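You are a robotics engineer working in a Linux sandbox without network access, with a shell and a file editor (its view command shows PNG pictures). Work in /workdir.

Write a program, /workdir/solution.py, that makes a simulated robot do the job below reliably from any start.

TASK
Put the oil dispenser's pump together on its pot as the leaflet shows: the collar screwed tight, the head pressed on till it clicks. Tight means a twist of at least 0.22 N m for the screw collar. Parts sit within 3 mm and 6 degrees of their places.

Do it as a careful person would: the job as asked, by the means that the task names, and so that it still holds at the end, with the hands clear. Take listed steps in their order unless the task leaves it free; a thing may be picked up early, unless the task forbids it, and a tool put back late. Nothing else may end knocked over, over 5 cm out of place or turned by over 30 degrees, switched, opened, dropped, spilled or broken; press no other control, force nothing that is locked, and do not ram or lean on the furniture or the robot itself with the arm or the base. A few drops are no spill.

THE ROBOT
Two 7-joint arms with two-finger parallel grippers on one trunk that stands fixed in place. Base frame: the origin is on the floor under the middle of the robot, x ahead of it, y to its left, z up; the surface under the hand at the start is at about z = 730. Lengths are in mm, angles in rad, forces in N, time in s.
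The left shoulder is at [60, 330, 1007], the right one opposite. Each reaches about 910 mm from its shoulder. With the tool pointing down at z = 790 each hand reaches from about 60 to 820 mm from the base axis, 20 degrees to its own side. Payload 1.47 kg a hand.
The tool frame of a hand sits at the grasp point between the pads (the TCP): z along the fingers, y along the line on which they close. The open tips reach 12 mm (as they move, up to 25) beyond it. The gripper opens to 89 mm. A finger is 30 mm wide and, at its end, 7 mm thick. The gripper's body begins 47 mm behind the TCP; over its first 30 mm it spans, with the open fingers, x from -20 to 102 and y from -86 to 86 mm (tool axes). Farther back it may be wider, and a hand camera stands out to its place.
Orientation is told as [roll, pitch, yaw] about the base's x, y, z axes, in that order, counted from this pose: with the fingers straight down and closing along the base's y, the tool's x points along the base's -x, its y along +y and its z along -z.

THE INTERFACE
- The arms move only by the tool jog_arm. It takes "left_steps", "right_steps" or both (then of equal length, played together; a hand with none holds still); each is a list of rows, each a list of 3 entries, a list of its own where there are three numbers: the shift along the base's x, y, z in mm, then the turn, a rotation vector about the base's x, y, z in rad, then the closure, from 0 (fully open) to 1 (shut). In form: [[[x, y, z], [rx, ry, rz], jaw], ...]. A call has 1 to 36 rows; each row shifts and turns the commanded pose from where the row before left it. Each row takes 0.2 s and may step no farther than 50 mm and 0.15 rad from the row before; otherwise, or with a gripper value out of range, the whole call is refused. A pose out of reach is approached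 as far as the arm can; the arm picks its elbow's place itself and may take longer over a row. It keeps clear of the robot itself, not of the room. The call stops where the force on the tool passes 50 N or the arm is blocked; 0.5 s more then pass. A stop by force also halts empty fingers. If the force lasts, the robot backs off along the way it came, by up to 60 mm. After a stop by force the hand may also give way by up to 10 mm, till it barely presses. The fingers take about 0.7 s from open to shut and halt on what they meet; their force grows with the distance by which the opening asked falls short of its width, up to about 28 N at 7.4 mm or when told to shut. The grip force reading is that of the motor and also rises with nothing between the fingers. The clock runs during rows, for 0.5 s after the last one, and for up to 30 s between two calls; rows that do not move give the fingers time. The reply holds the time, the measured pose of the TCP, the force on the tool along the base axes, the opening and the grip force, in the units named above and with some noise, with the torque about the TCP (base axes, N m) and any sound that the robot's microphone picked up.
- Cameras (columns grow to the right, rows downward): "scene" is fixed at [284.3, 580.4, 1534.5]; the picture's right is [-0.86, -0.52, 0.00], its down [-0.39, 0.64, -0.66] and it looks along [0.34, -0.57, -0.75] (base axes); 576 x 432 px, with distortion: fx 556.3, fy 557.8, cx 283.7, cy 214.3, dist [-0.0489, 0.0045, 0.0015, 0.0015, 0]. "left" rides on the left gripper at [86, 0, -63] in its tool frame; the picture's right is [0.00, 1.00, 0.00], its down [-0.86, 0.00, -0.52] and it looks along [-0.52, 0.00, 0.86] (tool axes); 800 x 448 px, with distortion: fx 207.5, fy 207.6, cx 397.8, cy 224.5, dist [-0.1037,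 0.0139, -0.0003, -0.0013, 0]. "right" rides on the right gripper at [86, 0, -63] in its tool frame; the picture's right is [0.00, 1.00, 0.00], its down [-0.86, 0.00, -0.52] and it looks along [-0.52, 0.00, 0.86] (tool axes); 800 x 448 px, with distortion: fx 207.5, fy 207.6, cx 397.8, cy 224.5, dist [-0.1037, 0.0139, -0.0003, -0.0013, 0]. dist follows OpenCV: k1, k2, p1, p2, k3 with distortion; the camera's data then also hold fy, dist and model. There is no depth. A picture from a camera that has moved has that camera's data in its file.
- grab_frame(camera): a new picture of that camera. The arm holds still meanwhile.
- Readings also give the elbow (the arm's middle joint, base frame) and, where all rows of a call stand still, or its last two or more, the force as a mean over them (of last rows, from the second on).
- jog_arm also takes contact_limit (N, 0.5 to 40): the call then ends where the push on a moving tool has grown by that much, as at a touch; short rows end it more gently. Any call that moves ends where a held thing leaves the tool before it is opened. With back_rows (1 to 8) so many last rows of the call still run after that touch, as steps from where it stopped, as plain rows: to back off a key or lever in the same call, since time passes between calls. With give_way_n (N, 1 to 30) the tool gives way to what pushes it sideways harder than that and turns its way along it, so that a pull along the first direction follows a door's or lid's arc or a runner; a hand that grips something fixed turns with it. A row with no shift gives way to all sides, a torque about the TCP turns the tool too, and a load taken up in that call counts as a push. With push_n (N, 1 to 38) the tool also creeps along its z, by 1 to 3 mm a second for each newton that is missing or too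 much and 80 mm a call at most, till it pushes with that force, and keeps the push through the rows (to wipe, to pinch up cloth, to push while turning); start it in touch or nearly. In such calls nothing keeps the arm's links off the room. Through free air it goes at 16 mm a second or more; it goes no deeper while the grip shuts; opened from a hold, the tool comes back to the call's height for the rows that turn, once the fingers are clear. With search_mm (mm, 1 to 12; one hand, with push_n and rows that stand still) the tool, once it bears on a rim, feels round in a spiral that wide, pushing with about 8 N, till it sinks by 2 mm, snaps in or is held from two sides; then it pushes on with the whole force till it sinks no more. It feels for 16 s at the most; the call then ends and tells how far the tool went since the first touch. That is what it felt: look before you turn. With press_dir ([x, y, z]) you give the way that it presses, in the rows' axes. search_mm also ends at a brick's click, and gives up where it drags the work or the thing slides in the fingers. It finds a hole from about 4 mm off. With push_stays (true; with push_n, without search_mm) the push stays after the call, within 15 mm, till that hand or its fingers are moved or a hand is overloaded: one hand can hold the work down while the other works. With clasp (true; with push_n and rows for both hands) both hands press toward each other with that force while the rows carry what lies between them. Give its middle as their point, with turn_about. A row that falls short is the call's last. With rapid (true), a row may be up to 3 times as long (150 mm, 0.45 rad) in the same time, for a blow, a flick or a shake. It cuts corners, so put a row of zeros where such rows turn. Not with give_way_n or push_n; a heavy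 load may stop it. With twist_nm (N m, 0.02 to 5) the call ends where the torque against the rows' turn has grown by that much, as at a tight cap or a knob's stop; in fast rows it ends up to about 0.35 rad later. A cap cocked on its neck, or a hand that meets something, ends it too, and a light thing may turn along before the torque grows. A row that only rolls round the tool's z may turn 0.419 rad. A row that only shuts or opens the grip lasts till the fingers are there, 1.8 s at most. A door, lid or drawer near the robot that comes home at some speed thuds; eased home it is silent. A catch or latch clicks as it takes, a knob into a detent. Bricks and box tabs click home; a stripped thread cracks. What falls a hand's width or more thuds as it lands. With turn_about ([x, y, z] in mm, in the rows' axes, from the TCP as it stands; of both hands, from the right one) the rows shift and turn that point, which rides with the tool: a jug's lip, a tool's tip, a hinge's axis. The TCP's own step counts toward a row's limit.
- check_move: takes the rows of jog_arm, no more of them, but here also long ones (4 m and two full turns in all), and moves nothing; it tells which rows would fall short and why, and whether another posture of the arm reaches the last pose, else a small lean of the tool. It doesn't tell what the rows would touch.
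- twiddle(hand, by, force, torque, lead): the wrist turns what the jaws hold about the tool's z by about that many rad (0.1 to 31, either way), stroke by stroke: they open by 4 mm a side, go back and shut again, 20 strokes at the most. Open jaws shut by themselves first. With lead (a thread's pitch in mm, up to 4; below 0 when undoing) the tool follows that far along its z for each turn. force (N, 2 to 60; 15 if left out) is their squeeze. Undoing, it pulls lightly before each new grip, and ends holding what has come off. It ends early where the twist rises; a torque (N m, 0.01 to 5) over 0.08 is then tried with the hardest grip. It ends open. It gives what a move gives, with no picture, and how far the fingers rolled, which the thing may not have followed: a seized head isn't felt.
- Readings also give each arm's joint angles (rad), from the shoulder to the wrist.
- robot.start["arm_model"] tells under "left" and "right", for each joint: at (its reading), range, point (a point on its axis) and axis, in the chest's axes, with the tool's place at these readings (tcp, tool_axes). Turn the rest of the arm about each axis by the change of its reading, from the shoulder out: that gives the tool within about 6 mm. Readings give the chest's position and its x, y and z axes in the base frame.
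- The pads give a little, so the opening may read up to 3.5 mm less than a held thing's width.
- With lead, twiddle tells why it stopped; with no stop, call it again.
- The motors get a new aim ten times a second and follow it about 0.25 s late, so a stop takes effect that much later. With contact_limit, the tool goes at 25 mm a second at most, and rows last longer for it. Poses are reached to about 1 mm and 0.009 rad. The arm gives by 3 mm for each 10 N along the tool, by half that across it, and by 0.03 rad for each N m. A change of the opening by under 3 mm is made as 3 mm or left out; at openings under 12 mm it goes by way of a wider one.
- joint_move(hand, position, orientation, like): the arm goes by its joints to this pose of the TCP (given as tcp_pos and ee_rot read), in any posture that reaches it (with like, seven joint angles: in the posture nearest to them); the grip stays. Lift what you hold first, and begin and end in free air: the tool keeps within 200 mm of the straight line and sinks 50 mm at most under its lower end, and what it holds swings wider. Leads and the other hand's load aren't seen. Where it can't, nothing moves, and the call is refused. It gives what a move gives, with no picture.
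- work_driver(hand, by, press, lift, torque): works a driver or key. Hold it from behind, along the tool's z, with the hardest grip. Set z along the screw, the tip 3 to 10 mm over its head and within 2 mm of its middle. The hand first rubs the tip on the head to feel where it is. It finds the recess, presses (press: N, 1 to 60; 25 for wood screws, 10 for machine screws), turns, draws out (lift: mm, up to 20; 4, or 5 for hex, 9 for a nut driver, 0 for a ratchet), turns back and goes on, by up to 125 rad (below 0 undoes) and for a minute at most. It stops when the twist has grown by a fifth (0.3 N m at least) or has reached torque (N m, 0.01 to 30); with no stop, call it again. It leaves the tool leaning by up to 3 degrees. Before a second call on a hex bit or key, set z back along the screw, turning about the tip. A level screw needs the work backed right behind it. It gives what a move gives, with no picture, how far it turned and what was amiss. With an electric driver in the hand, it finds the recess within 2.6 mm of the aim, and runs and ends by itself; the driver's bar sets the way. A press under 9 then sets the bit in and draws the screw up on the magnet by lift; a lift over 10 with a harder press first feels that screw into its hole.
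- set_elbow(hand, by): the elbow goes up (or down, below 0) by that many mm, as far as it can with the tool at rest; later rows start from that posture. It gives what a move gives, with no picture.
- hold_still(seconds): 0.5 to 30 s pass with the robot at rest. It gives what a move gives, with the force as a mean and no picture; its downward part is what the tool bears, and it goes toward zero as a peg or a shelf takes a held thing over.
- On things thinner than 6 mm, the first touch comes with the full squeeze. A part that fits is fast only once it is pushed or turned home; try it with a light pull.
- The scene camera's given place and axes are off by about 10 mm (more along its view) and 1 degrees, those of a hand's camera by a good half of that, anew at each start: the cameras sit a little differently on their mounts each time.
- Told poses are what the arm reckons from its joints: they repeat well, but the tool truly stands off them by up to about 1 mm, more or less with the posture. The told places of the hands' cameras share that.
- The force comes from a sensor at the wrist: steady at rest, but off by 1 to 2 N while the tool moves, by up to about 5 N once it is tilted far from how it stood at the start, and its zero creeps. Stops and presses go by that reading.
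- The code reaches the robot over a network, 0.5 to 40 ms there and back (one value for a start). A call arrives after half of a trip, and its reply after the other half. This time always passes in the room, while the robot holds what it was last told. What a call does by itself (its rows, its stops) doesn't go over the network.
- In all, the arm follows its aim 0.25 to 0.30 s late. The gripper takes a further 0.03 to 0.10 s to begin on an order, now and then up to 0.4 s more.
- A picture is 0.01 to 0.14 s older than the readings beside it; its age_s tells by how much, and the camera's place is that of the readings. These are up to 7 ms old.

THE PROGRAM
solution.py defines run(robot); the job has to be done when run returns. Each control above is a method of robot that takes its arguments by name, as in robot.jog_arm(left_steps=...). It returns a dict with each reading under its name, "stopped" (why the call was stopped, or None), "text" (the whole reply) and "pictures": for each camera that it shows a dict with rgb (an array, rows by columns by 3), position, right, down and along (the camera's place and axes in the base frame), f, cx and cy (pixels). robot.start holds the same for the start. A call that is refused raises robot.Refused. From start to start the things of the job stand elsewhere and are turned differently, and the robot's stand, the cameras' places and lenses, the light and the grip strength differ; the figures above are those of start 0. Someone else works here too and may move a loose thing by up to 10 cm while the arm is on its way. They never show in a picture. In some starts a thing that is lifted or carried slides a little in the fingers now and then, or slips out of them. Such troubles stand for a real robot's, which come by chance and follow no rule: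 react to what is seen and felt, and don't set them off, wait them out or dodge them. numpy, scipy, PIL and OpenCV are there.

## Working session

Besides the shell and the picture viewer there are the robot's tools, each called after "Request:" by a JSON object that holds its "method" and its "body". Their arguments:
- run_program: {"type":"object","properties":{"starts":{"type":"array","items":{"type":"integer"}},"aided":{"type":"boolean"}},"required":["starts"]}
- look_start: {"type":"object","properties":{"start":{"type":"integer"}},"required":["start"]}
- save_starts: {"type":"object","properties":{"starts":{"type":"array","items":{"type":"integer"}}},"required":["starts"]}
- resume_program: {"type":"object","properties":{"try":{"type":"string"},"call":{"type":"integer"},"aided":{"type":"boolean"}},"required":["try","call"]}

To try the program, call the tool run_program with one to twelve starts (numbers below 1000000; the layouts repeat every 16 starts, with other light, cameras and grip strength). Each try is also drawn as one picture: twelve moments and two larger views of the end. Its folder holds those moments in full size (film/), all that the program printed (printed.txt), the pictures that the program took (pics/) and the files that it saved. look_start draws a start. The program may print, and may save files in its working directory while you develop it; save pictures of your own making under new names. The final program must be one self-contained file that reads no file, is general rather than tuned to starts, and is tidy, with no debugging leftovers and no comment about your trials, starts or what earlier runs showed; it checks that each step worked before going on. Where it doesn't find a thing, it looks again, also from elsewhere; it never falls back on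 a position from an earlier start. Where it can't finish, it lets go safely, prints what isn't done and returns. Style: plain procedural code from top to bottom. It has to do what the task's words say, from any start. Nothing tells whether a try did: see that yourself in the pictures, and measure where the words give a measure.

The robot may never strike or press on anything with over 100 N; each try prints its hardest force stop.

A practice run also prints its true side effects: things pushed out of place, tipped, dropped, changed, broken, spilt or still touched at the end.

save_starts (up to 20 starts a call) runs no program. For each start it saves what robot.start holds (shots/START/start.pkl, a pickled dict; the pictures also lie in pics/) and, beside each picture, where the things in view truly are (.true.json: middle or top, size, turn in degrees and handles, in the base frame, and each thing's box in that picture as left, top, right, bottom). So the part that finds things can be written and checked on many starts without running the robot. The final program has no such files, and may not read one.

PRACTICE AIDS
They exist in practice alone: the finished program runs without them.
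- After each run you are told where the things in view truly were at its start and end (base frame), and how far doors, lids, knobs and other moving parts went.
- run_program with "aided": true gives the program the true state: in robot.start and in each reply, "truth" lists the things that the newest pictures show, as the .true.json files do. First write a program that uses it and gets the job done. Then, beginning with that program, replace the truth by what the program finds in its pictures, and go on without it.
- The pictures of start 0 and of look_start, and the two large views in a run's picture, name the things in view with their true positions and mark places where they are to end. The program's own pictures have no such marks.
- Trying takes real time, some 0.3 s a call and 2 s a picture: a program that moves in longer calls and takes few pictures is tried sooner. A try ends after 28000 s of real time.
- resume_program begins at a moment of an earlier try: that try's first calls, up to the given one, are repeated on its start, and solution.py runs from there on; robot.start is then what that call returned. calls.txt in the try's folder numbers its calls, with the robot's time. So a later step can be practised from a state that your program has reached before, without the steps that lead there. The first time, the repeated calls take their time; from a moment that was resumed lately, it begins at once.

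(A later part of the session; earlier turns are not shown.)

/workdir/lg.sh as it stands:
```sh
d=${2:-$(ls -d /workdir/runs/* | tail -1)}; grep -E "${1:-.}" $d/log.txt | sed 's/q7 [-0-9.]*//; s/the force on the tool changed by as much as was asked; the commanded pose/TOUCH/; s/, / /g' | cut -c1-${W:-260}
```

Request:
{"method": "run_program", "body": {"starts": [39,40,41,42,43,44,45,46,47,51,53,54], "aided": true}}

```text
start 39: the program ran to its end; ended at 577 s after 436 calls; force stops 0; side effects: none; picture: runs/023_start39/film.png
truly, at the start (base frame, mm): dispenser pot middle [554.0, -95.0, 784.0], turned -100.0 degrees; neck seal middle [483.0, -369.0, 736.0], turned 172.0 degrees; pump barrel middle [445.0, 22.0, 785.0], turned -174.0 degrees; valve ball middle [444.0, -74.0, 737.0], turned -67.0 degrees; pump spring middle [662.0, -75.0, 755.0], turned 69.0 degrees; pump plunger middle [613.0, 50.0, 773.0], turned -94.0 degrees; screw collar middle [682.0, -137.0, 748.0], turned -21.0 degrees; pump head middle [356.0, -268.0, 743.0], turned -21.0 degrees; ball rest middle [496.0, -230.0, 734.0], turned 90.0 degrees; strainer cover middle [606.0, -480.0, 777.0], turned 90.0 degrees; new mesh middle [536.0, -530.0, 761.0], turned 90.0 degrees; clogged mesh middle [686.0, -480.0, 761.0], turned 90.0 degrees; drying block middle [613.0, 50.0, 743.0], turned -94.0 degrees; thumb nut middle [486.0, -590.0, 738.0], turned 90.0 degrees
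truly, at the end (base frame, mm): dispenser pot middle [520.0, -134.0, 784.0], turned -99.0 degrees; neck seal middle [521.0, -133.0, 836.0], turned -166.0 degrees; pump barrel middle [521.0, -134.0, 802.0], turned 156.0 degrees; pump plunger middle [579.0, -14.0, 738.0], turned -9.0 degrees; screw collar middle [682.0, -137.0, 748.0], turned -21.0 degrees; pump head middle [356.0, -268.0, 743.0], turned -21.0 degrees; small coconut oil bottle middle [406.0, 487.0, 788.0], turned -110.0 degrees; small coconut oil bottle middle [486.0, 487.0, 788.0], turned -90.0 degrees; small coconut oil bottle middle [566.0, 487.0, 788.0], turned -70.0 degrees; new mesh middle [536.0, -530.0, 761.0], turned 90.0 degrees; green price rail middle [506.0, 558.0, 756.0], turned 0.0 degrees; ball rest middle [496.0, -230.0, 734.0], turned 90.0 degrees; strainer cover middle [606.0, -480.0, 777.0], turned 90.0 degrees; sign board middle [506.0, 600.0, 769.0], turned 0.0 degrees; thumb nut middle [486.0, -590.0, 738.0], turned 90.0 degrees; board holder middle [506.0, 600.0, 742.0], turned -90.0 degrees
Not done: the plunger could not be picked up.

start 40: the program ran to its end; ended at 713 s after 442 calls; force stops 0; side effects: none; picture: runs/023_start40/film.png
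truly, at the start (base frame, mm): dispenser pot middle [520.0, 60.0, 784.0], turned 7.0 degrees; neck seal middle [744.0, -24.0, 736.0], turned 153.0 degrees; pump barrel middle [463.0, 201.0, 785.0], turned 85.0 degrees; valve ball middle [677.0, -82.0, 737.0], turned 74.0 degrees; pump spring middle [688.0, 25.0, 755.0], turned -60.0 degrees; pump plunger middle [655.0, 208.0, 773.0], turned -93.0 degrees; screw collar middle [565.0, -182.0, 748.0], turned 128.0 degrees; pump head middle [678.0, -199.0, 743.0], turned -54.0 degrees; ball rest middle [546.0, -80.0, 734.0], turned 90.0 degrees; strainer cover middle [656.0, -330.0, 777.0], turned 90.0 degrees; new mesh middle [586.0, -380.0, 761.0], turned 90.0 degrees; thumb nut middle [536.0, -440.0, 738.0], turned 90.0 degrees; clogged mesh middle [736.0, -330.0, 761.0], turned 90.0 degrees; drying block middle [655.0, 208.0, 743.0], turned -93.0 degrees
truly, at the end (base frame, mm): dispenser pot middle [521.0, 60.0, 784.0], turned 6.0 degrees; pump plunger middle [521.0, 60.0, 863.0], turned -108.0 degrees; screw collar middle [521.0, 60.0, 844.0], turned 135.0 degrees; pump head middle [524.0, 33.0, 903.0], turned 7.0 degrees; thumb nut middle [536.0, -440.0, 738.0], turned 90.0 degrees; new mesh middle [586.0, -380.0, 761.0], turned 90.0 degrees; small coconut oil bottle middle [456.0, 637.0, 788.0], turned -110.0 degrees; strainer cover middle [656.0, -330.0, 777.0], turned 90.0 degrees; small coconut oil bottle middle [536.0, 637.0, 788.0], turned -90.0 degrees
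The pump is together.

start 41: the program ran to its end; ended at 920 s after 542 calls; force stops 0; side effects: none; picture: runs/023_start41/film.png
truly, at the start (base frame, mm): dispenser pot middle [636.0, -83.0, 784.0], turned -93.0 degrees; neck seal middle [459.0, -134.0, 736.0], turned 154.0 degrees; pump barrel middle [577.0, 118.0, 785.0], turned -118.0 degrees; valve ball middle [735.0, -137.0, 737.0], turned 16.0 degrees; pump spring middle [639.0, -222.0, 755.0], turned 166.0 degrees; pump plunger middle [633.0, 33.0, 773.0], turned -90.0 degrees; screw collar middle [460.0, 31.0, 748.0], turned 93.0 degrees; pump head middle [787.0, -358.0, 743.0], turned 109.0 degrees; ball rest middle [546.0, -230.0, 734.0], turned 90.0 degrees; drying block middle [633.0, 33.0, 743.0], turned -90.0 degrees; strainer cover middle [656.0, -480.0, 777.0], turned 90.0 degrees; small coconut oil bottle middle [456.0, 487.0, 788.0], turned -110.0 degrees; small coconut oil bottle middle [536.0, 487.0, 788.0], turned -90.0 degrees; new mesh middle [586.0, -530.0, 761.0], turned 90.0 degrees; small coconut oil bottle middle [616.0, 487.0, 788.0], turned -70.0 degrees
truly, at the end (base frame, mm): dispenser pot middle [636.0, -83.0, 784.0], turned -93.0 degrees; pump plunger middle [636.0, -83.0, 863.0], turned -47.0 degrees; screw collar middle [636.0, -83.0, 844.0], turned 60.0 degrees; pump head middle [609.0, -81.0, 903.0], turned -93.0 degrees; small coconut oil bottle middle [456.0, 487.0, 788.0], turned -110.0 degrees; small coconut oil bottle middle [536.0, 487.0, 788.0], turned -90.0 degrees; small coconut oil bottle middle [616.0, 487.0, 788.0], turned -70.0 degrees; ball rest middle [546.0, -230.0, 734.0], turned 90.0 degrees; green price rail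 middle [556.0, 558.0, 756.0], turned 0.0 degrees; new mesh middle [586.0, -530.0, 761.0], turned 90.0 degrees; sign board middle [556.0, 600.0, 769.0], turned 0.0 degrees; thumb nut middle [536.0, -590.0, 738.0], turned 90.0 degrees; strainer cover middle [656.0, -480.0, 777.0], turned 90.0 degrees; board holder middle [556.0, 600.0, 742.0], turned -90.0 degrees
The pump is together.

start 42: the program ran to its end; ended at 497 s after 377 calls; force stops 0; side effects: none; picture: runs/023_start42/film.png
truly, at the start (base frame, mm): dispenser pot middle [623.0, -53.0, 784.0], turned -81.0 degrees; neck seal middle [479.0, -18.0, 736.0], turned 0.0 degrees; pump barrel middle [622.0, -181.0, 785.0], turned 51.0 degrees; valve ball middle [463.0, -314.0, 737.0], turned -143.0 degrees; pump spring middle [734.0, -10.0, 755.0], turned 136.0 degrees; pump plunger middle [618.0, 137.0, 773.0], turned -78.0 degrees; screw collar middle [578.0, -261.0, 748.0], turned 22.0 degrees; pump head middle [732.0, -254.0, 743.0], turned -78.0 degrees; drying block middle [618.0, 137.0, 743.0], turned -78.0 degrees; ball rest middle [546.0, -180.0, 734.0], turned 90.0 degrees; strainer cover middle [656.0, -430.0, 777.0], turned 90.0 degrees; new mesh middle [586.0, -480.0, 761.0], turned 90.0 degrees
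truly, at the end (base frame, mm): dispenser pot middle [623.0, -53.0, 784.0], turned -81.0 degrees; neck seal middle [624.0, -53.0, 836.0], turned -17.0 degrees; pump barrel middle [624.0, -53.0, 802.0], turned 57.0 degrees; pump spring middle [734.0, -10.0, 755.0], turned 136.0 degrees; pump plunger middle [618.0, 137.0, 773.0], turned -78.0 degrees; screw collar middle [578.0, -261.0, 748.0], turned 22.0 degrees; pump head middle [732.0, -254.0, 743.0], turned -78.0 degrees; small coconut oil bottle middle [456.0, 537.0, 788.0], turned -110.0 degrees; small coconut oil bottle middle [536.0, 537.0, 788.0], turned -90.0 degrees; new mesh middle [586.0, -480.0, 761.0], turned 90.0 degrees; thumb nut middle [536.0, -540.0, 738.0], turned 90.0 degrees; strainer cover middle [656.0, -430.0, 777.0], turned 90.0 degrees; small coconut oil bottle middle [616.0, 537.0, 788.0], turned -70.0 degrees; ball rest middle [546.0, -180.0, 734.0], turned 90.0 degrees; green price rail middle [556.0, 608.0, 756.0], turned 0.0 degrees; sign board middle [556.0, 650.0, 769.0], turned 0.0 degrees
Not done: the spring could not be picked up.

start 43: the program ran to its end; ended at 452 s after 310 calls; force stops 0; side effects: dp spring is still touched; picture: runs/023_start43/film.png
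truly, at the start (base frame, mm): dispenser pot middle [597.0, 100.0, 784.0], turned 2.0 degrees; neck seal middle [525.0, -181.0, 736.0], turned 40.0 degrees; pump barrel middle [468.0, 102.0, 785.0], turned -127.0 degrees; valve ball middle [546.0, -125.0, 737.0], turned -72.0 degrees; pump spring middle [404.0, 27.0, 755.0], turned 22.0 degrees; pump plunger middle [570.0, 284.0, 773.0], turned -53.0 degrees; screw collar middle [609.0, -68.0, 748.0], turned 88.0 degrees; pump head middle [463.0, -103.0, 743.0], turned -95.0 degrees; drying block middle [570.0, 284.0, 743.0], turned -53.0 degrees; strainer cover middle [606.0, -280.0, 777.0], turned 90.0 degrees; new mesh middle [536.0, -330.0, 761.0], turned 90.0 degrees; ball rest middle [496.0, -30.0, 734.0], turned 90.0 degrees; thumb nut middle [486.0, -390.0, 738.0], turned 90.0 degrees; clogged mesh middle [686.0, -280.0, 761.0], turned 90.0 degrees
truly, at the end (base frame, mm): dispenser pot middle [597.0, 100.0, 784.0], turned 2.0 degrees; neck seal middle [598.0, 100.0, 836.0], turned 120.0 degrees; pump barrel middle [598.0, 101.0, 803.0], turned -116.0 degrees; pump spring middle [327.0, 377.0, 1011.0], turned 76.0 degrees; pump plunger middle [570.0, 284.0, 773.0], turned -53.0 degrees; screw collar middle [609.0, -68.0, 748.0], turned 88.0 degrees; pump head middle [463.0, -103.0, 743.0], turned -95.0 degrees; thumb nut middle [486.0, -390.0, 738.0], turned 90.0 degrees; new mesh middle [536.0, -330.0, 761.0], turned 90.0 degrees; strainer cover middle [606.0, -280.0, 777.0], turned 90.0 degrees; drying block middle [570.0, 284.0, 743.0], turned -53.0 degrees; small coconut oil bottle middle [406.0, 687.0, 788.0], turned -110.0 degrees; small coconut oil bottle middle [486.0, 687.0, 788.0], turned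 -90.0 degrees
Not done: the spring does not go in.

start 44: the program ran to its end; ended at 640 s after 407 calls; force stops 0; side effects: none; picture: runs/023_start44/film.png
truly, at the start (base frame, mm): dispenser pot middle [552.0, -6.0, 784.0], turned -93.0 degrees; neck seal middle [402.0, -54.0, 736.0], turned -36.0 degrees; pump barrel middle [410.0, 111.0, 785.0], turned -100.0 degrees; valve ball middle [737.0, -22.0, 737.0], turned 50.0 degrees; pump spring middle [665.0, 6.0, 755.0], turned -122.0 degrees; pump plunger middle [616.0, 121.0, 773.0], turned -84.0 degrees; screw collar middle [513.0, -244.0, 748.0], turned -1.0 degrees; pump head middle [708.0, -189.0, 743.0], turned -27.0 degrees; ball rest middle [496.0, -130.0, 734.0], turned 90.0 degrees; strainer cover middle [606.0, -380.0, 777.0], turned 90.0 degrees; drying block middle [616.0, 121.0, 743.0], turned -84.0 degrees; new mesh middle [536.0, -430.0, 761.0], turned 90.0 degrees; thumb nut middle [486.0, -490.0, 738.0], turned 90.0 degrees; clogged mesh middle [686.0, -380.0, 761.0], turned 90.0 degrees
truly, at the end (base frame, mm): dispenser pot middle [552.0, -6.0, 784.0], turned -93.0 degrees; neck seal middle [552.0, -6.0, 837.0], turned -25.0 degrees; pump barrel middle [552.0, -6.0, 803.0], turned -125.0 degrees; pump spring middle [665.0, 6.0, 755.0], turned -122.0 degrees; pump plunger middle [616.0, 121.0, 773.0], turned -84.0 degrees; screw collar middle [513.0, -244.0, 748.0], turned -1.0 degrees; pump head middle [708.0, -189.0, 743.0], turned -27.0 degrees; small coconut oil bottle middle [406.0, 587.0, 788.0], turned -110.0 degrees; new mesh middle [536.0, -430.0, 761.0], turned 90.0 degrees; thumb nut middle [486.0, -490.0, 738.0], turned 90.0 degrees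; small coconut oil bottle middle [486.0, 587.0, 788.0], turned -90.0 degrees; strainer cover middle [606.0, -380.0, 777.0], turned 90.0 degrees; small coconut oil bottle middle [566.0, 587.0, 788.0], turned -70.0 degrees; ball rest middle [496.0, -130.0, 734.0], turned 90.0 degrees; green price rail middle [506.0, 658.0, 756.0], turned 0.0 degrees
Not done: the ball could not be picked up.

start 45: the program ran to its end; ended at 773 s after 491 calls; force stops 0; side effects: none; picture: runs/023_start45/film.png
truly, at the start (base frame, mm): dispenser pot middle [485.0, -45.0, 784.0], turned -80.0 degrees; neck seal middle [424.0, -202.0, 736.0], turned -63.0 degrees; pump barrel middle [648.0, 161.0, 785.0], turned 5.0 degrees; valve ball middle [574.0, -290.0, 737.0], turned 108.0 degrees; pump spring middle [682.0, 41.0, 755.0], turned 168.0 degrees; pump plunger middle [636.0, 90.0, 773.0], turned -90.0 degrees; screw collar middle [664.0, -200.0, 748.0], turned -163.0 degrees; pump head middle [715.0, -58.0, 743.0], turned 40.0 degrees; drying block middle [636.0, 90.0, 743.0], turned -90.0 degrees; ball rest middle [546.0, -180.0, 734.0], turned 90.0 degrees; small coconut oil bottle middle [456.0, 537.0, 788.0], turned -110.0 degrees; small coconut oil bottle middle [536.0, 537.0, 788.0], turned -90.0 degrees
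truly, at the end (base frame, mm): dispenser pot middle [485.0, -45.0, 784.0], turned -81.0 degrees; neck seal middle [486.0, -44.0, 836.0], turned -168.0 degrees; pump barrel middle [486.0, -44.0, 802.0], turned -18.0 degrees; pump plunger middle [485.0, -45.0, 863.0], turned -114.0 degrees; screw collar middle [485.0, -45.0, 844.0], turned -156.0 degrees; pump head middle [459.0, -48.0, 903.0], turned -82.0 degrees; small coconut oil bottle middle [536.0, 537.0, 788.0], turned -90.0 degrees; new mesh middle [586.0, -480.0, 761.0], turned 90.0 degrees; thumb nut middle [536.0, -540.0, 738.0], turned 90.0 degrees; strainer cover middle [656.0, -430.0, 777.0], turned 90.0 degrees; small coconut oil bottle middle [616.0, 537.0, 788.0], turned -70.0 degrees; ball rest middle [546.0, -180.0, 734.0], turned 90.0 degrees; green price rail middle [556.0, 608.0, 756.0], turned 0.0 degrees
The pump is together.

start 46: the program did not end by itself; ended at 88 s after 71 calls; force stops 0; side effects: none; picture: runs/023_start46/film.png
truly, at the start (base frame, mm): dispenser pot middle [554.0, 94.0, 784.0], turned -89.0 degrees; neck seal middle [678.0, 77.0, 736.0], turned -129.0 degrees; pump barrel middle [616.0, 348.0, 785.0], turned -78.0 degrees; valve ball middle [448.0, 156.0, 737.0], turned -147.0 degrees; pump spring middle [392.0, 212.0, 755.0], turned 94.0 degrees; pump plunger middle [621.0, 225.0, 773.0], turned -92.0 degrees; screw collar middle [380.0, 53.0, 748.0], turned 6.0 degrees; pump head middle [627.0, -45.0, 743.0], turned 49.0 degrees; drying block middle [621.0, 225.0, 743.0], turned -92.0 degrees; ball rest middle [496.0, -30.0, 734.0], turned 90.0 degrees; strainer cover middle [606.0, -280.0, 777.0], turned 90.0 degrees
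truly, at the end (base frame, mm): dispenser pot middle [554.0, 94.0, 784.0], turned -89.0 degrees; neck seal middle [678.0, 77.0, 736.0], turned -129.0 degrees; valve ball middle [448.0, 156.0, 737.0], turned -147.0 degrees; pump spring middle [392.0, 212.0, 755.0], turned 94.0 degrees; pump plunger middle [621.0, 225.0, 773.0], turned -92.0 degrees; screw collar middle [380.0, 53.0, 748.0], turned 6.0 degrees; pump head middle [627.0, -45.0, 743.0], turned 49.0 degrees; ball rest middle [496.0, -30.0, 734.0], turned 90.0 degrees; drying block middle [621.0, 225.0, 743.0], turned -92.0 degrees; thumb nut middle [486.0, -390.0, 738.0], turned 90.0 degrees; new mesh middle [536.0, -330.0, 761.0], turned 90.0 degrees; strainer cover middle [606.0, -280.0, 777.0], turned 90.0 degrees; leaflet middle [867.0, 48.0, 863.0], turned -92.0 degrees; mesh retainer middle [656.0, -370.0, 737.0], turned 90.0 degrees

start 47: the program ran to its end; ended at 697 s after 437 calls; force stops 0; side effects: dp head is still touched; picture: runs/023_start47/film.png
truly, at the start (base frame, mm): dispenser pot middle [590.0, 57.0, 784.0], turned -98.0 degrees; neck seal middle [571.0, -203.0, 736.0], turned -20.0 degrees; pump barrel middle [410.0, 188.0, 785.0], turned 63.0 degrees; valve ball middle [457.0, -178.0, 737.0], turned 82.0 degrees; pump spring middle [694.0, 134.0, 755.0], turned 16.0 degrees; pump plunger middle [601.0, 202.0, 773.0], turned -94.0 degrees; screw collar middle [408.0, -112.0, 748.0], turned 76.0 degrees; pump head middle [449.0, 55.0, 743.0], turned 111.0 degrees; ball rest middle [496.0, -80.0, 734.0], turned 90.0 degrees; strainer cover middle [606.0, -330.0, 777.0], turned 90.0 degrees; new mesh middle [536.0, -380.0, 761.0], turned 90.0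 degrees; clogged mesh middle [686.0, -330.0, 761.0], turned 90.0 degrees; drying block middle [601.0, 202.0, 743.0], turned -94.0 degrees; thumb nut middle [486.0, -440.0, 738.0], turned 90.0 degrees
truly, at the end (base frame, mm): dispenser pot middle [463.0, 206.0, 784.0], turned -147.0 degrees; pump plunger middle [463.0, 206.0, 864.0], turned -155.0 degrees; screw collar middle [463.0, 206.0, 844.0], turned 51.0 degrees; pump head middle [347.0, 406.0, 1031.0], turned 152.0 degrees; thumb nut middle [486.0, -440.0, 738.0], turned 90.0 degrees; new mesh middle [536.0, -380.0, 761.0], turned 90.0 degrees; strainer cover middle [606.0, -330.0, 777.0], turned 90.0 degrees; small coconut oil bottle middle [486.0, 637.0, 788.0], turned -90.0 degrees; drying block middle [602.0, 245.0, 743.0], turned -118.0 degrees; small coconut oil bottle middle [566.0, 637.0, 788.0], turned -70.0 degrees
Not done: the head does not go in.

start 51: the program ran to its end; ended at 517 s after 395 calls; force stops 0; side effects: dp collar is still touched; picture: runs/023_start51/film.png
truly, at the start (base frame, mm): dispenser pot middle [636.0, 43.0, 784.0], turned 2.0 degrees; neck seal middle [439.0, -202.0, 736.0], turned -21.0 degrees; pump barrel middle [598.0, 277.0, 785.0], turned 70.0 degrees; valve ball middle [613.0, -72.0, 737.0], turned -104.0 degrees; pump spring middle [687.0, 245.0, 755.0], turned -157.0 degrees; pump plunger middle [649.0, 179.0, 773.0], turned -91.0 degrees; screw collar middle [485.0, 102.0, 748.0], turned -151.0 degrees; pump head middle [380.0, 10.0, 743.0], turned -128.0 degrees; ball rest middle [546.0, -80.0, 734.0], turned 90.0 degrees; strainer cover middle [656.0, -330.0, 777.0], turned 90.0 degrees; new mesh middle [586.0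, -380.0, 761.0], turned 90.0 degrees
truly, at the end (base frame, mm): dispenser pot middle [636.0, 43.0, 784.0], turned 2.0 degrees; neck seal middle [636.0, 44.0, 836.0], turned -12.0 degrees; pump barrel middle [636.0, 44.0, 803.0], turned 49.0 degrees; pump plunger middle [636.0, 44.0, 864.0], turned -128.0 degrees; screw collar middle [331.0, 381.0, 1031.0], turned -112.0 degrees; pump head middle [380.0, 10.0, 743.0], turned -128.0 degrees; thumb nut middle [536.0, -440.0, 738.0], turned 90.0 degrees; new mesh middle [586.0, -380.0, 761.0], turned 90.0 degrees; strainer cover middle [656.0, -330.0, 777.0], turned 90.0 degrees
Not done: the collar does not go in.

start 53: the program ran to its end; ended at 832 s after 528 calls; force stops 0; side effects: none; picture: runs/023_start53/film.png
truly, at the start (base frame, mm): dispenser pot middle [641.0, -18.0, 784.0], turned -85.0 degrees; neck seal middle [525.0, 10.0, 736.0], turned -164.0 degrees; pump barrel middle [707.0, 228.0, 785.0], turned -156.0 degrees; valve ball middle [635.0, 206.0, 737.0], turned 149.0 degrees; pump spring middle [609.0, -129.0, 755.0], turned 12.0 degrees; pump plunger middle [613.0, 116.0, 773.0], turned -91.0 degrees; screw collar middle [410.0, -222.0, 748.0], turned -166.0 degrees; pump head middle [523.0, -247.0, 743.0], turned 16.0 degrees; ball rest middle [546.0, -130.0, 734.0], turned 90.0 degrees; strainer cover middle [656.0, -380.0, 777.0], turned 90.0 degrees; drying block middle [613.0, 116.0, 743.0], turned -91.0 degrees; new mesh middle [586.0, -430.0, 761.0], turned 90.0 degrees
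truly, at the end (base frame, mm): dispenser pot middle [640.0, -19.0, 784.0], turned -89.0 degrees; neck seal middle [640.0, -19.0, 836.0], turned -156.0 degrees; pump barrel middle [640.0, -18.0, 802.0], turned -176.0 degrees; pump plunger middle [639.0, -19.0, 863.0], turned 26.0 degrees; screw collar middle [640.0, -19.0, 844.0], turned 166.0 degrees; pump head middle [613.0, -21.0, 905.0], turned -84.0 degrees; small coconut oil bottle middle [456.0, 587.0, 788.0], turned -110.0 degrees; thumb nut middle [536.0, -490.0, 738.0], turned 90.0 degrees; new mesh middle [586.0, -430.0, 761.0], turned 90.0 degrees; small coconut oil bottle middle [536.0, 587.0, 788.0], turned -90.0 degrees; strainer cover middle [656.0, -380.0, 777.0], turned 90.0 degrees; small coconut oil bottle middle [616.0, 587.0, 788.0], turned -70.0 degrees
The pump is together.

start 54: the program ran to its end; ended at 725 s after 444 calls; force stops 0; side effects: none; picture: runs/023_start54/film.png
truly, at the start (base frame, mm): dispenser pot middle [523.0, 42.0, 784.0], turned -81.0 degrees; neck seal middle [399.0, -35.0, 736.0], turned -99.0 degrees; pump barrel middle [734.0, 171.0, 785.0], turned 136.0 degrees; valve ball middle [621.0, -233.0, 737.0], turned -128.0 degrees; pump spring middle [656.0, 82.0, 755.0], turned 24.0 degrees; pump plunger middle [565.0, 227.0, 773.0], turned -116.0 degrees; screw collar middle [639.0, -127.0, 748.0], turned -90.0 degrees; pump head middle [702.0, -131.0, 743.0], turned -7.0 degrees; ball rest middle [546.0, -80.0, 734.0], turned 90.0 degrees; drying block middle [565.0, 227.0, 743.0], turned -116.0 degrees; strainer cover middle [656.0, -330.0, 777.0], turned 90.0 degrees; new mesh middle [586.0, -380.0, 761.0], turned 90.0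 degrees; thumb nut middle [536.0, -440.0, 738.0], turned 90.0 degrees
truly, at the end (base frame, mm): dispenser pot middle [522.0, 42.0, 784.0], turned -83.0 degrees; pump plunger middle [522.0, 42.0, 863.0], turned -136.0 degrees; screw collar middle [522.0, 42.0, 844.0], turned -61.0 degrees; pump head middle [495.0, 38.0, 903.0], turned -83.0 degrees; thumb nut middle [536.0, -440.0, 738.0], turned 90.0 degrees; new mesh middle [586.0, -380.0, 761.0], turned 90.0 degrees; drying block middle [565.0, 227.0, 743.0], turned -116.0 degrees; strainer cover middle [656.0, -330.0, 777.0], turned 90.0 degrees
The pump is together.
```

```bash
cd /workdir; for d in runs/023*; do echo == $d; W=170 ./lg.sh "END|MOVED|LOST|left the|out of reach|Error|put .*False|spout|label|stopped in" $d | sed 's/  */ /g' | head -12; done
```

```text
== runs/023_start39
#35 MOVED dispenser pot [554.0 -95.0 784.0] -> [520.0 -134.0 784.0] tilt 0
#302 jog_arm t=416 ['stopped in row 8 (right hand): the held thing left the tool; the commanded pose is now the measured one']
#303 MOVED pump plunger [613.0 51.0 824.0] -> [578.0 -13.0 744.0] tilt 106
#302 LOST plunger | r F[0.3 0.2 0.3] T[-0.04 0.02 -0.01] op0.0 | TRUE [578. -13. 724.] yaw 41 tilt 106
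END calls 436 pics 142 real 1028 sim 576.7 {'jog_arm': 708 'set_elbow': 29 'grab_frame': 253} cpu 42
== runs/023_start40
#377 label 6.00 | TRUE [521. 60. 730.] yaw 6 tilt 0
#436 label 6.00 | TRUE [521. 60. 730.] yaw 6 tilt 0
#436 spout 6.91 | TRUE [520.71 59.8 889. ] yaw 7 tilt 1
END calls 442 pics 109 real 1579 sim 712.7 {'jog_arm': 997 'set_elbow': 33 'grab_frame': 130 'twiddle': 282} cpu 30
== runs/023_start41
#374 label -93.00 | TRUE [636. -83. 730.] yaw -93 tilt 0
#393 jog_arm t=685 ['stopped in row 6 (right hand): the held thing left the tool; the commanded pose is now the measured one']
#398 LOST head | r F[-0.2 -0.4 0.5] T[ 0.07 -0.03 0. ] op0.0 | TRUE [ 759.59 -368.61 730. ] yaw 102 tilt 0
#444 MOVED pump head [786.0 -363.0 743.0] -> [751.0 -278.0 743.0] tilt 0
#536 label -93.00 | TRUE [636. -83. 730.] yaw -93 tilt 0
#536 spout -93.61 | TRUE [635.96 -82.41 889. ] yaw -93 tilt 1
END calls 542 pics 142 real 2100 sim 920.1 {'jog_arm': 1396 'set_elbow': 46 'grab_frame': 196 'twiddle': 309} cpu 38
== runs/023_start42
END calls 377 pics 122 real 951 sim 496.5 {'jog_arm': 704 'grab_frame': 153 'set_elbow': 31} cpu 48
== runs/023_start43
#307 put spring False depth 129.1 | l F[-0.6 0.3 -0.4] T[-0.04 -0.08 -0.01] op18.0 | TRUE [595. 103. 859.] yaw 49 tilt 3 inhand err [ 2.78 -0.27 -0.59]
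END calls 310 pics 68 real 1041 sim 451.6 {'jog_arm': 765 'set_elbow': 19 'grab_frame': 107} cpu 33
== runs/023_start44
#95 jog_arm t=132 ['heard: thud' 'stopped in row 6 (right hand): the held thing left the tool; the commanded pose is now the measured one']
#96 MOVED neck seal [402.0 -55.0 786.0] -> [414.0 -77.0 741.0] tilt 19
#95 LOST seal | r F[ 0.3 0.3 -0.3] T[-0.04 0.05 0. ] op8.0 | TRUE [414. -77. 726.] yaw -11 tilt 19
#243 jog_arm t=359 ['heard: thud' 'stopped in row 6 (right hand): the held thing left the tool; the commanded pose is now the measured one']
#244 MOVED valve ball [738.0 -23.0 787.0] -> [687.0 13.0 737.0] tilt 141
#243 LOST ball | r F[ 0.9 -0.5 0.8] T[0.04 0.12 0.03] op0.0 | TRUE [687. 13. 726.] yaw -55 tilt 141
END calls 407 pics 125 real 1179 sim 640.2 {'jog_arm': 781 'set_elbow': 42 'grab_frame': 181} cpu 59
== runs/023_start45
#426 label -82.00 | TRUE [485. -45. 730.] yaw -81 tilt 0
#485 label -82.00 | TRUE [485. -45. 730.] yaw -81 tilt 0
#485 spout -82.90 | TRUE [485.74 -44.24 890. ] yaw -82 tilt 0
END calls 491 pics 109 real 1783 sim 773.1 {'jog_arm': 1179 'set_elbow': 37 'grab_frame': 121 'twiddle': 299} cpu 30
== runs/023_start46
== runs/023_start47
#378 label -98.00 | TRUE [590. 58. 730.] yaw -98 tilt 0
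#432 put head False depth 164.0 | l F[-10.9 3.3 39.4] T[-0.03 0.29 0.02] op30.0 | TRUE [591.67 56.78 889. ] yaw -99 tilt 2 inhand err [-4.06 0.19 4.68]
END calls 437 pics 104 real 1645 sim 696.5 {'jog_arm': 1094 'set_elbow': 32 'grab_frame': 115 'twiddle': 263} cpu 34
== runs/023_start51
#392 put collar False depth 112.3 | l F[ 0.9 -0.8 0.3] T[-0.06 0. 0.01] op50.8 | TRUE [638. 45. 835.] yaw -143 tilt 3 inhand err [-0.69 1.19 7.42]
END calls 395 pics 87 real 1366 sim 517.2 {'jog_arm': 1191 'set_elbow': 21 'grab_frame': 116} cpu 28
== runs/023_start53
#323 MOVED screw collar [410.0 -222.0 748.0] -> [400.0 -123.0 748.0] tilt 0
#448 label -89.00 | TRUE [640. -19. 730.] yaw -89 tilt 0
#523 label -89.00 | TRUE [640. -19. 730.] yaw -89 tilt 0
#523 spout -85.26 | TRUE [639.85 -18.18 889. ] yaw -84 tilt 3
END calls 528 pics 124 real 1930 sim 831.7 {'jog_arm': 1362 'set_elbow': 47 'grab_frame': 136 'twiddle': 343} cpu 34
== runs/023_start54
#372 label -84.00 | TRUE [522. 42. 730.] yaw -83 tilt 0
#438 label -84.00 | TRUE [522. 42. 730.] yaw -83 tilt 0
#438 spout -83.42 | TRUE [521.8 41.29 890. ] yaw -83 tilt 0
END calls 444 pics 109 real 1598 sim 725.1 {'jog_arm': 1114 'set_elbow': 35 'grab_frame': 135 'twiddle': 277} cpu 30
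```

```bash
cd /workdir && ls && wc -l motion.py vision.py shapes.py main.py harness.py && cat motion.py
```

```text
__pycache__
cam.py
data
dev.py
devsol.py
harness.py
inhand.py
kin.py
lg.sh
main.py
motion.py
off.py
pics
rect.py
rp.py
runs
shapes.py
shots
solution.py
start0
tab.py
vision.py
  135 motion.py
  204 vision.py
  180 shapes.py
  560 main.py
   64 harness.py
 1143 total
"""Put the oil dispenser's pump together on its pot.

Both hand cameras survey the table and are calibrated on the pot and on their own fingers. Then seal, barrel,
ball, spring, plunger, collar and head are each measured, picked up, lowered into place by touch and checked.
Lengths are in mm, angles in rad; a part's foot is the middle of its lower end.
"""
import cv2
import numpy as np
from scipy import ndimage
from scipy.spatial.transform import Rotation

SIDE = {"left": 1, "right": -1}
FULL_OPEN = 88.8
LONGEST_STRETCH = 626.0
LEAST_TWIST = 0.42
TOOL_DOWN = np.diag([-1.0, 1.0, -1.0])
UP = np.array([0.0, 0.0, 1.0])
STILL = (np.zeros(3), np.zeros(3))
STATE = {}


# ---------------------------------------------------------------- arms

def unit(angle):
    return np.stack([np.cos(angle), np.sin(angle), np.zeros_like(angle)], -1)


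def wrap(angle):
    return (angle + np.pi) % (2 * np.pi) - np.pi


def apart(first, second):
    return np.linalg.norm((first - second)[..., :2], axis=-1)


def shoulder(hand):
    return np.array([60.0, 330.0 * SIDE[hand], 1007.0])


def bearing(hand, point):
    away = np.asarray(point) - shoulder(hand)
    return np.arctan2(away[1], away[0])


def twisted(hand, point, twist):
    """The yaw of a hand at point whose wrist is wound this far from its stop."""
    return bearing(hand, point) + SIDE[hand] * twist


def nearest_yaw(hand, point, yaw):
    twist = SIDE[hand] * (yaw - bearing(hand, point)) % (2 * np.pi)
    return twisted(hand, point, np.clip(twist, LEAST_TWIST, 2 * np.pi - LEAST_TWIST))


def tool_axes(yaw, lean):
    return Rotation.from_euler("yz", [-lean, yaw]).as_matrix() @ TOOL_DOWN


def tip_reach(width):
    """How far the fingertips stand out beyond the TCP at this opening."""
    return np.sqrt(55.0 ** 2 - ((width - 17.0) / 2) ** 2) - 29.6


def stretch(hand, point, yaw, lean):
    """The span that upper arm and forearm have to bridge for this pose."""
    along = tool_axes(yaw, lean)[:, 2]
    span = np.asarray(point) - 247.0 * along - shoulder(hand)
    rise = span @ along
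    return np.hypot(rise, np.sqrt(span @ span - rise ** 2) - 76.0)


def within_reach(hand, point, yaw, lean):
    point = np.array(point, float)
    while stretch(hand, point, yaw, lean) > LONGEST_STRETCH and apart(point, shoulder(hand)) > 300:
        point -= unit(bearing(hand, point))
    return point


def reading(hand, name):
    return np.array(STATE["reply"][hand + "_" + name])


def tool_frame(hand):
    turn = Rotation.from_euler("xyz", reading(hand, "ee_rot")).as_matrix()
    return reading(hand, "tcp_pos"), turn @ TOOL_DOWN


def tool_pose(hand):
    point, axes = tool_frame(hand)
    yaw = np.arctan2(-axes[0, 1], axes[1, 1])
    wound = twisted(hand, point, reading(hand, "joint angles")[6] + np.pi)
    return point, wound + wrap(yaw - wound), np.arctan2(axes[:, 2] @ unit(yaw), -axes[2, 2])


def jog(hand, rows, **options):
    """Play rows of (shift, turn); true if they ran to their end."""
    closure = STATE["closure"][hand]
    steps = [[[float(v) for v in shift], [float(v) for v in turn], closure] for shift, turn in rows]
    for first in range(0, len(steps), 36):
        STATE["reply"] = STATE["robot"].jog_arm(**{hand + "_steps": steps[first:first + 36]}, **options)
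        if STATE["reply"]["stopped"] or "out of reach" in STATE["reply"]["text"]:
            return False
    return True


def set_jaws(hand, width):
    STATE["closure"][hand] = float(np.clip(1 - width / FULL_OPEN, 0, 1))
    jog(hand, [STILL, STILL])


def shift(hand, offset, step=20.0, **options):
    count = int(np.ceil(np.linalg.norm(offset) / step + 1e-6))
    return jog(hand, [(offset / count, np.zeros(3))] * count + [STILL], **options)


def move(hand, point, yaw, lean=0.0, step=30.0, **options):
    """Go straight toward a pose, drawing in where it is out of reach. Turning the wrist makes the elbow sink."""
    start, yaw0, lean0 = tool_pose(hand)
    twist0, twist1 = yaw0 - bearing(hand, start), yaw - bearing(hand, point)
    turn = abs(twist1 - twist0) + abs(yaw - yaw0 - twist1 + twist0) + abs(lean - lean0)
    count = int(max(1, np.ceil(np.linalg.norm(point - start) / step), np.ceil(turn / 0.135)))
    rows, last, last_axes = [], start, tool_frame(hand)[1]
    for share in np.arange(1, count + 1) / count:
        here = start + share * (point - start)
        angles = bearing(hand, here) + twist0 + share * (twist1 - twist0), lean0 + share * (lean - lean0)
        here, axes = within_reach(hand, here, *angles), tool_axes(*angles)
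        rows.append((here - last, Rotation.from_matrix(axes @ last_axes.T).as_rotvec()))
        last, last_axes = here, axes
    pieces = np.array_split(np.arange(count), max(1, int(np.ceil(abs(twist1 - twist0) / 2))))
    for piece in pieces:
        if not jog(hand, [rows[number] for number in piece] + [STILL], **options):
            return False
        if count > 5 and abs(reading(hand, "joint angles")[2]) > 0.35:
            STATE["reply"] = STATE["robot"].set_elbow(hand=hand, by=150)
    return True
```

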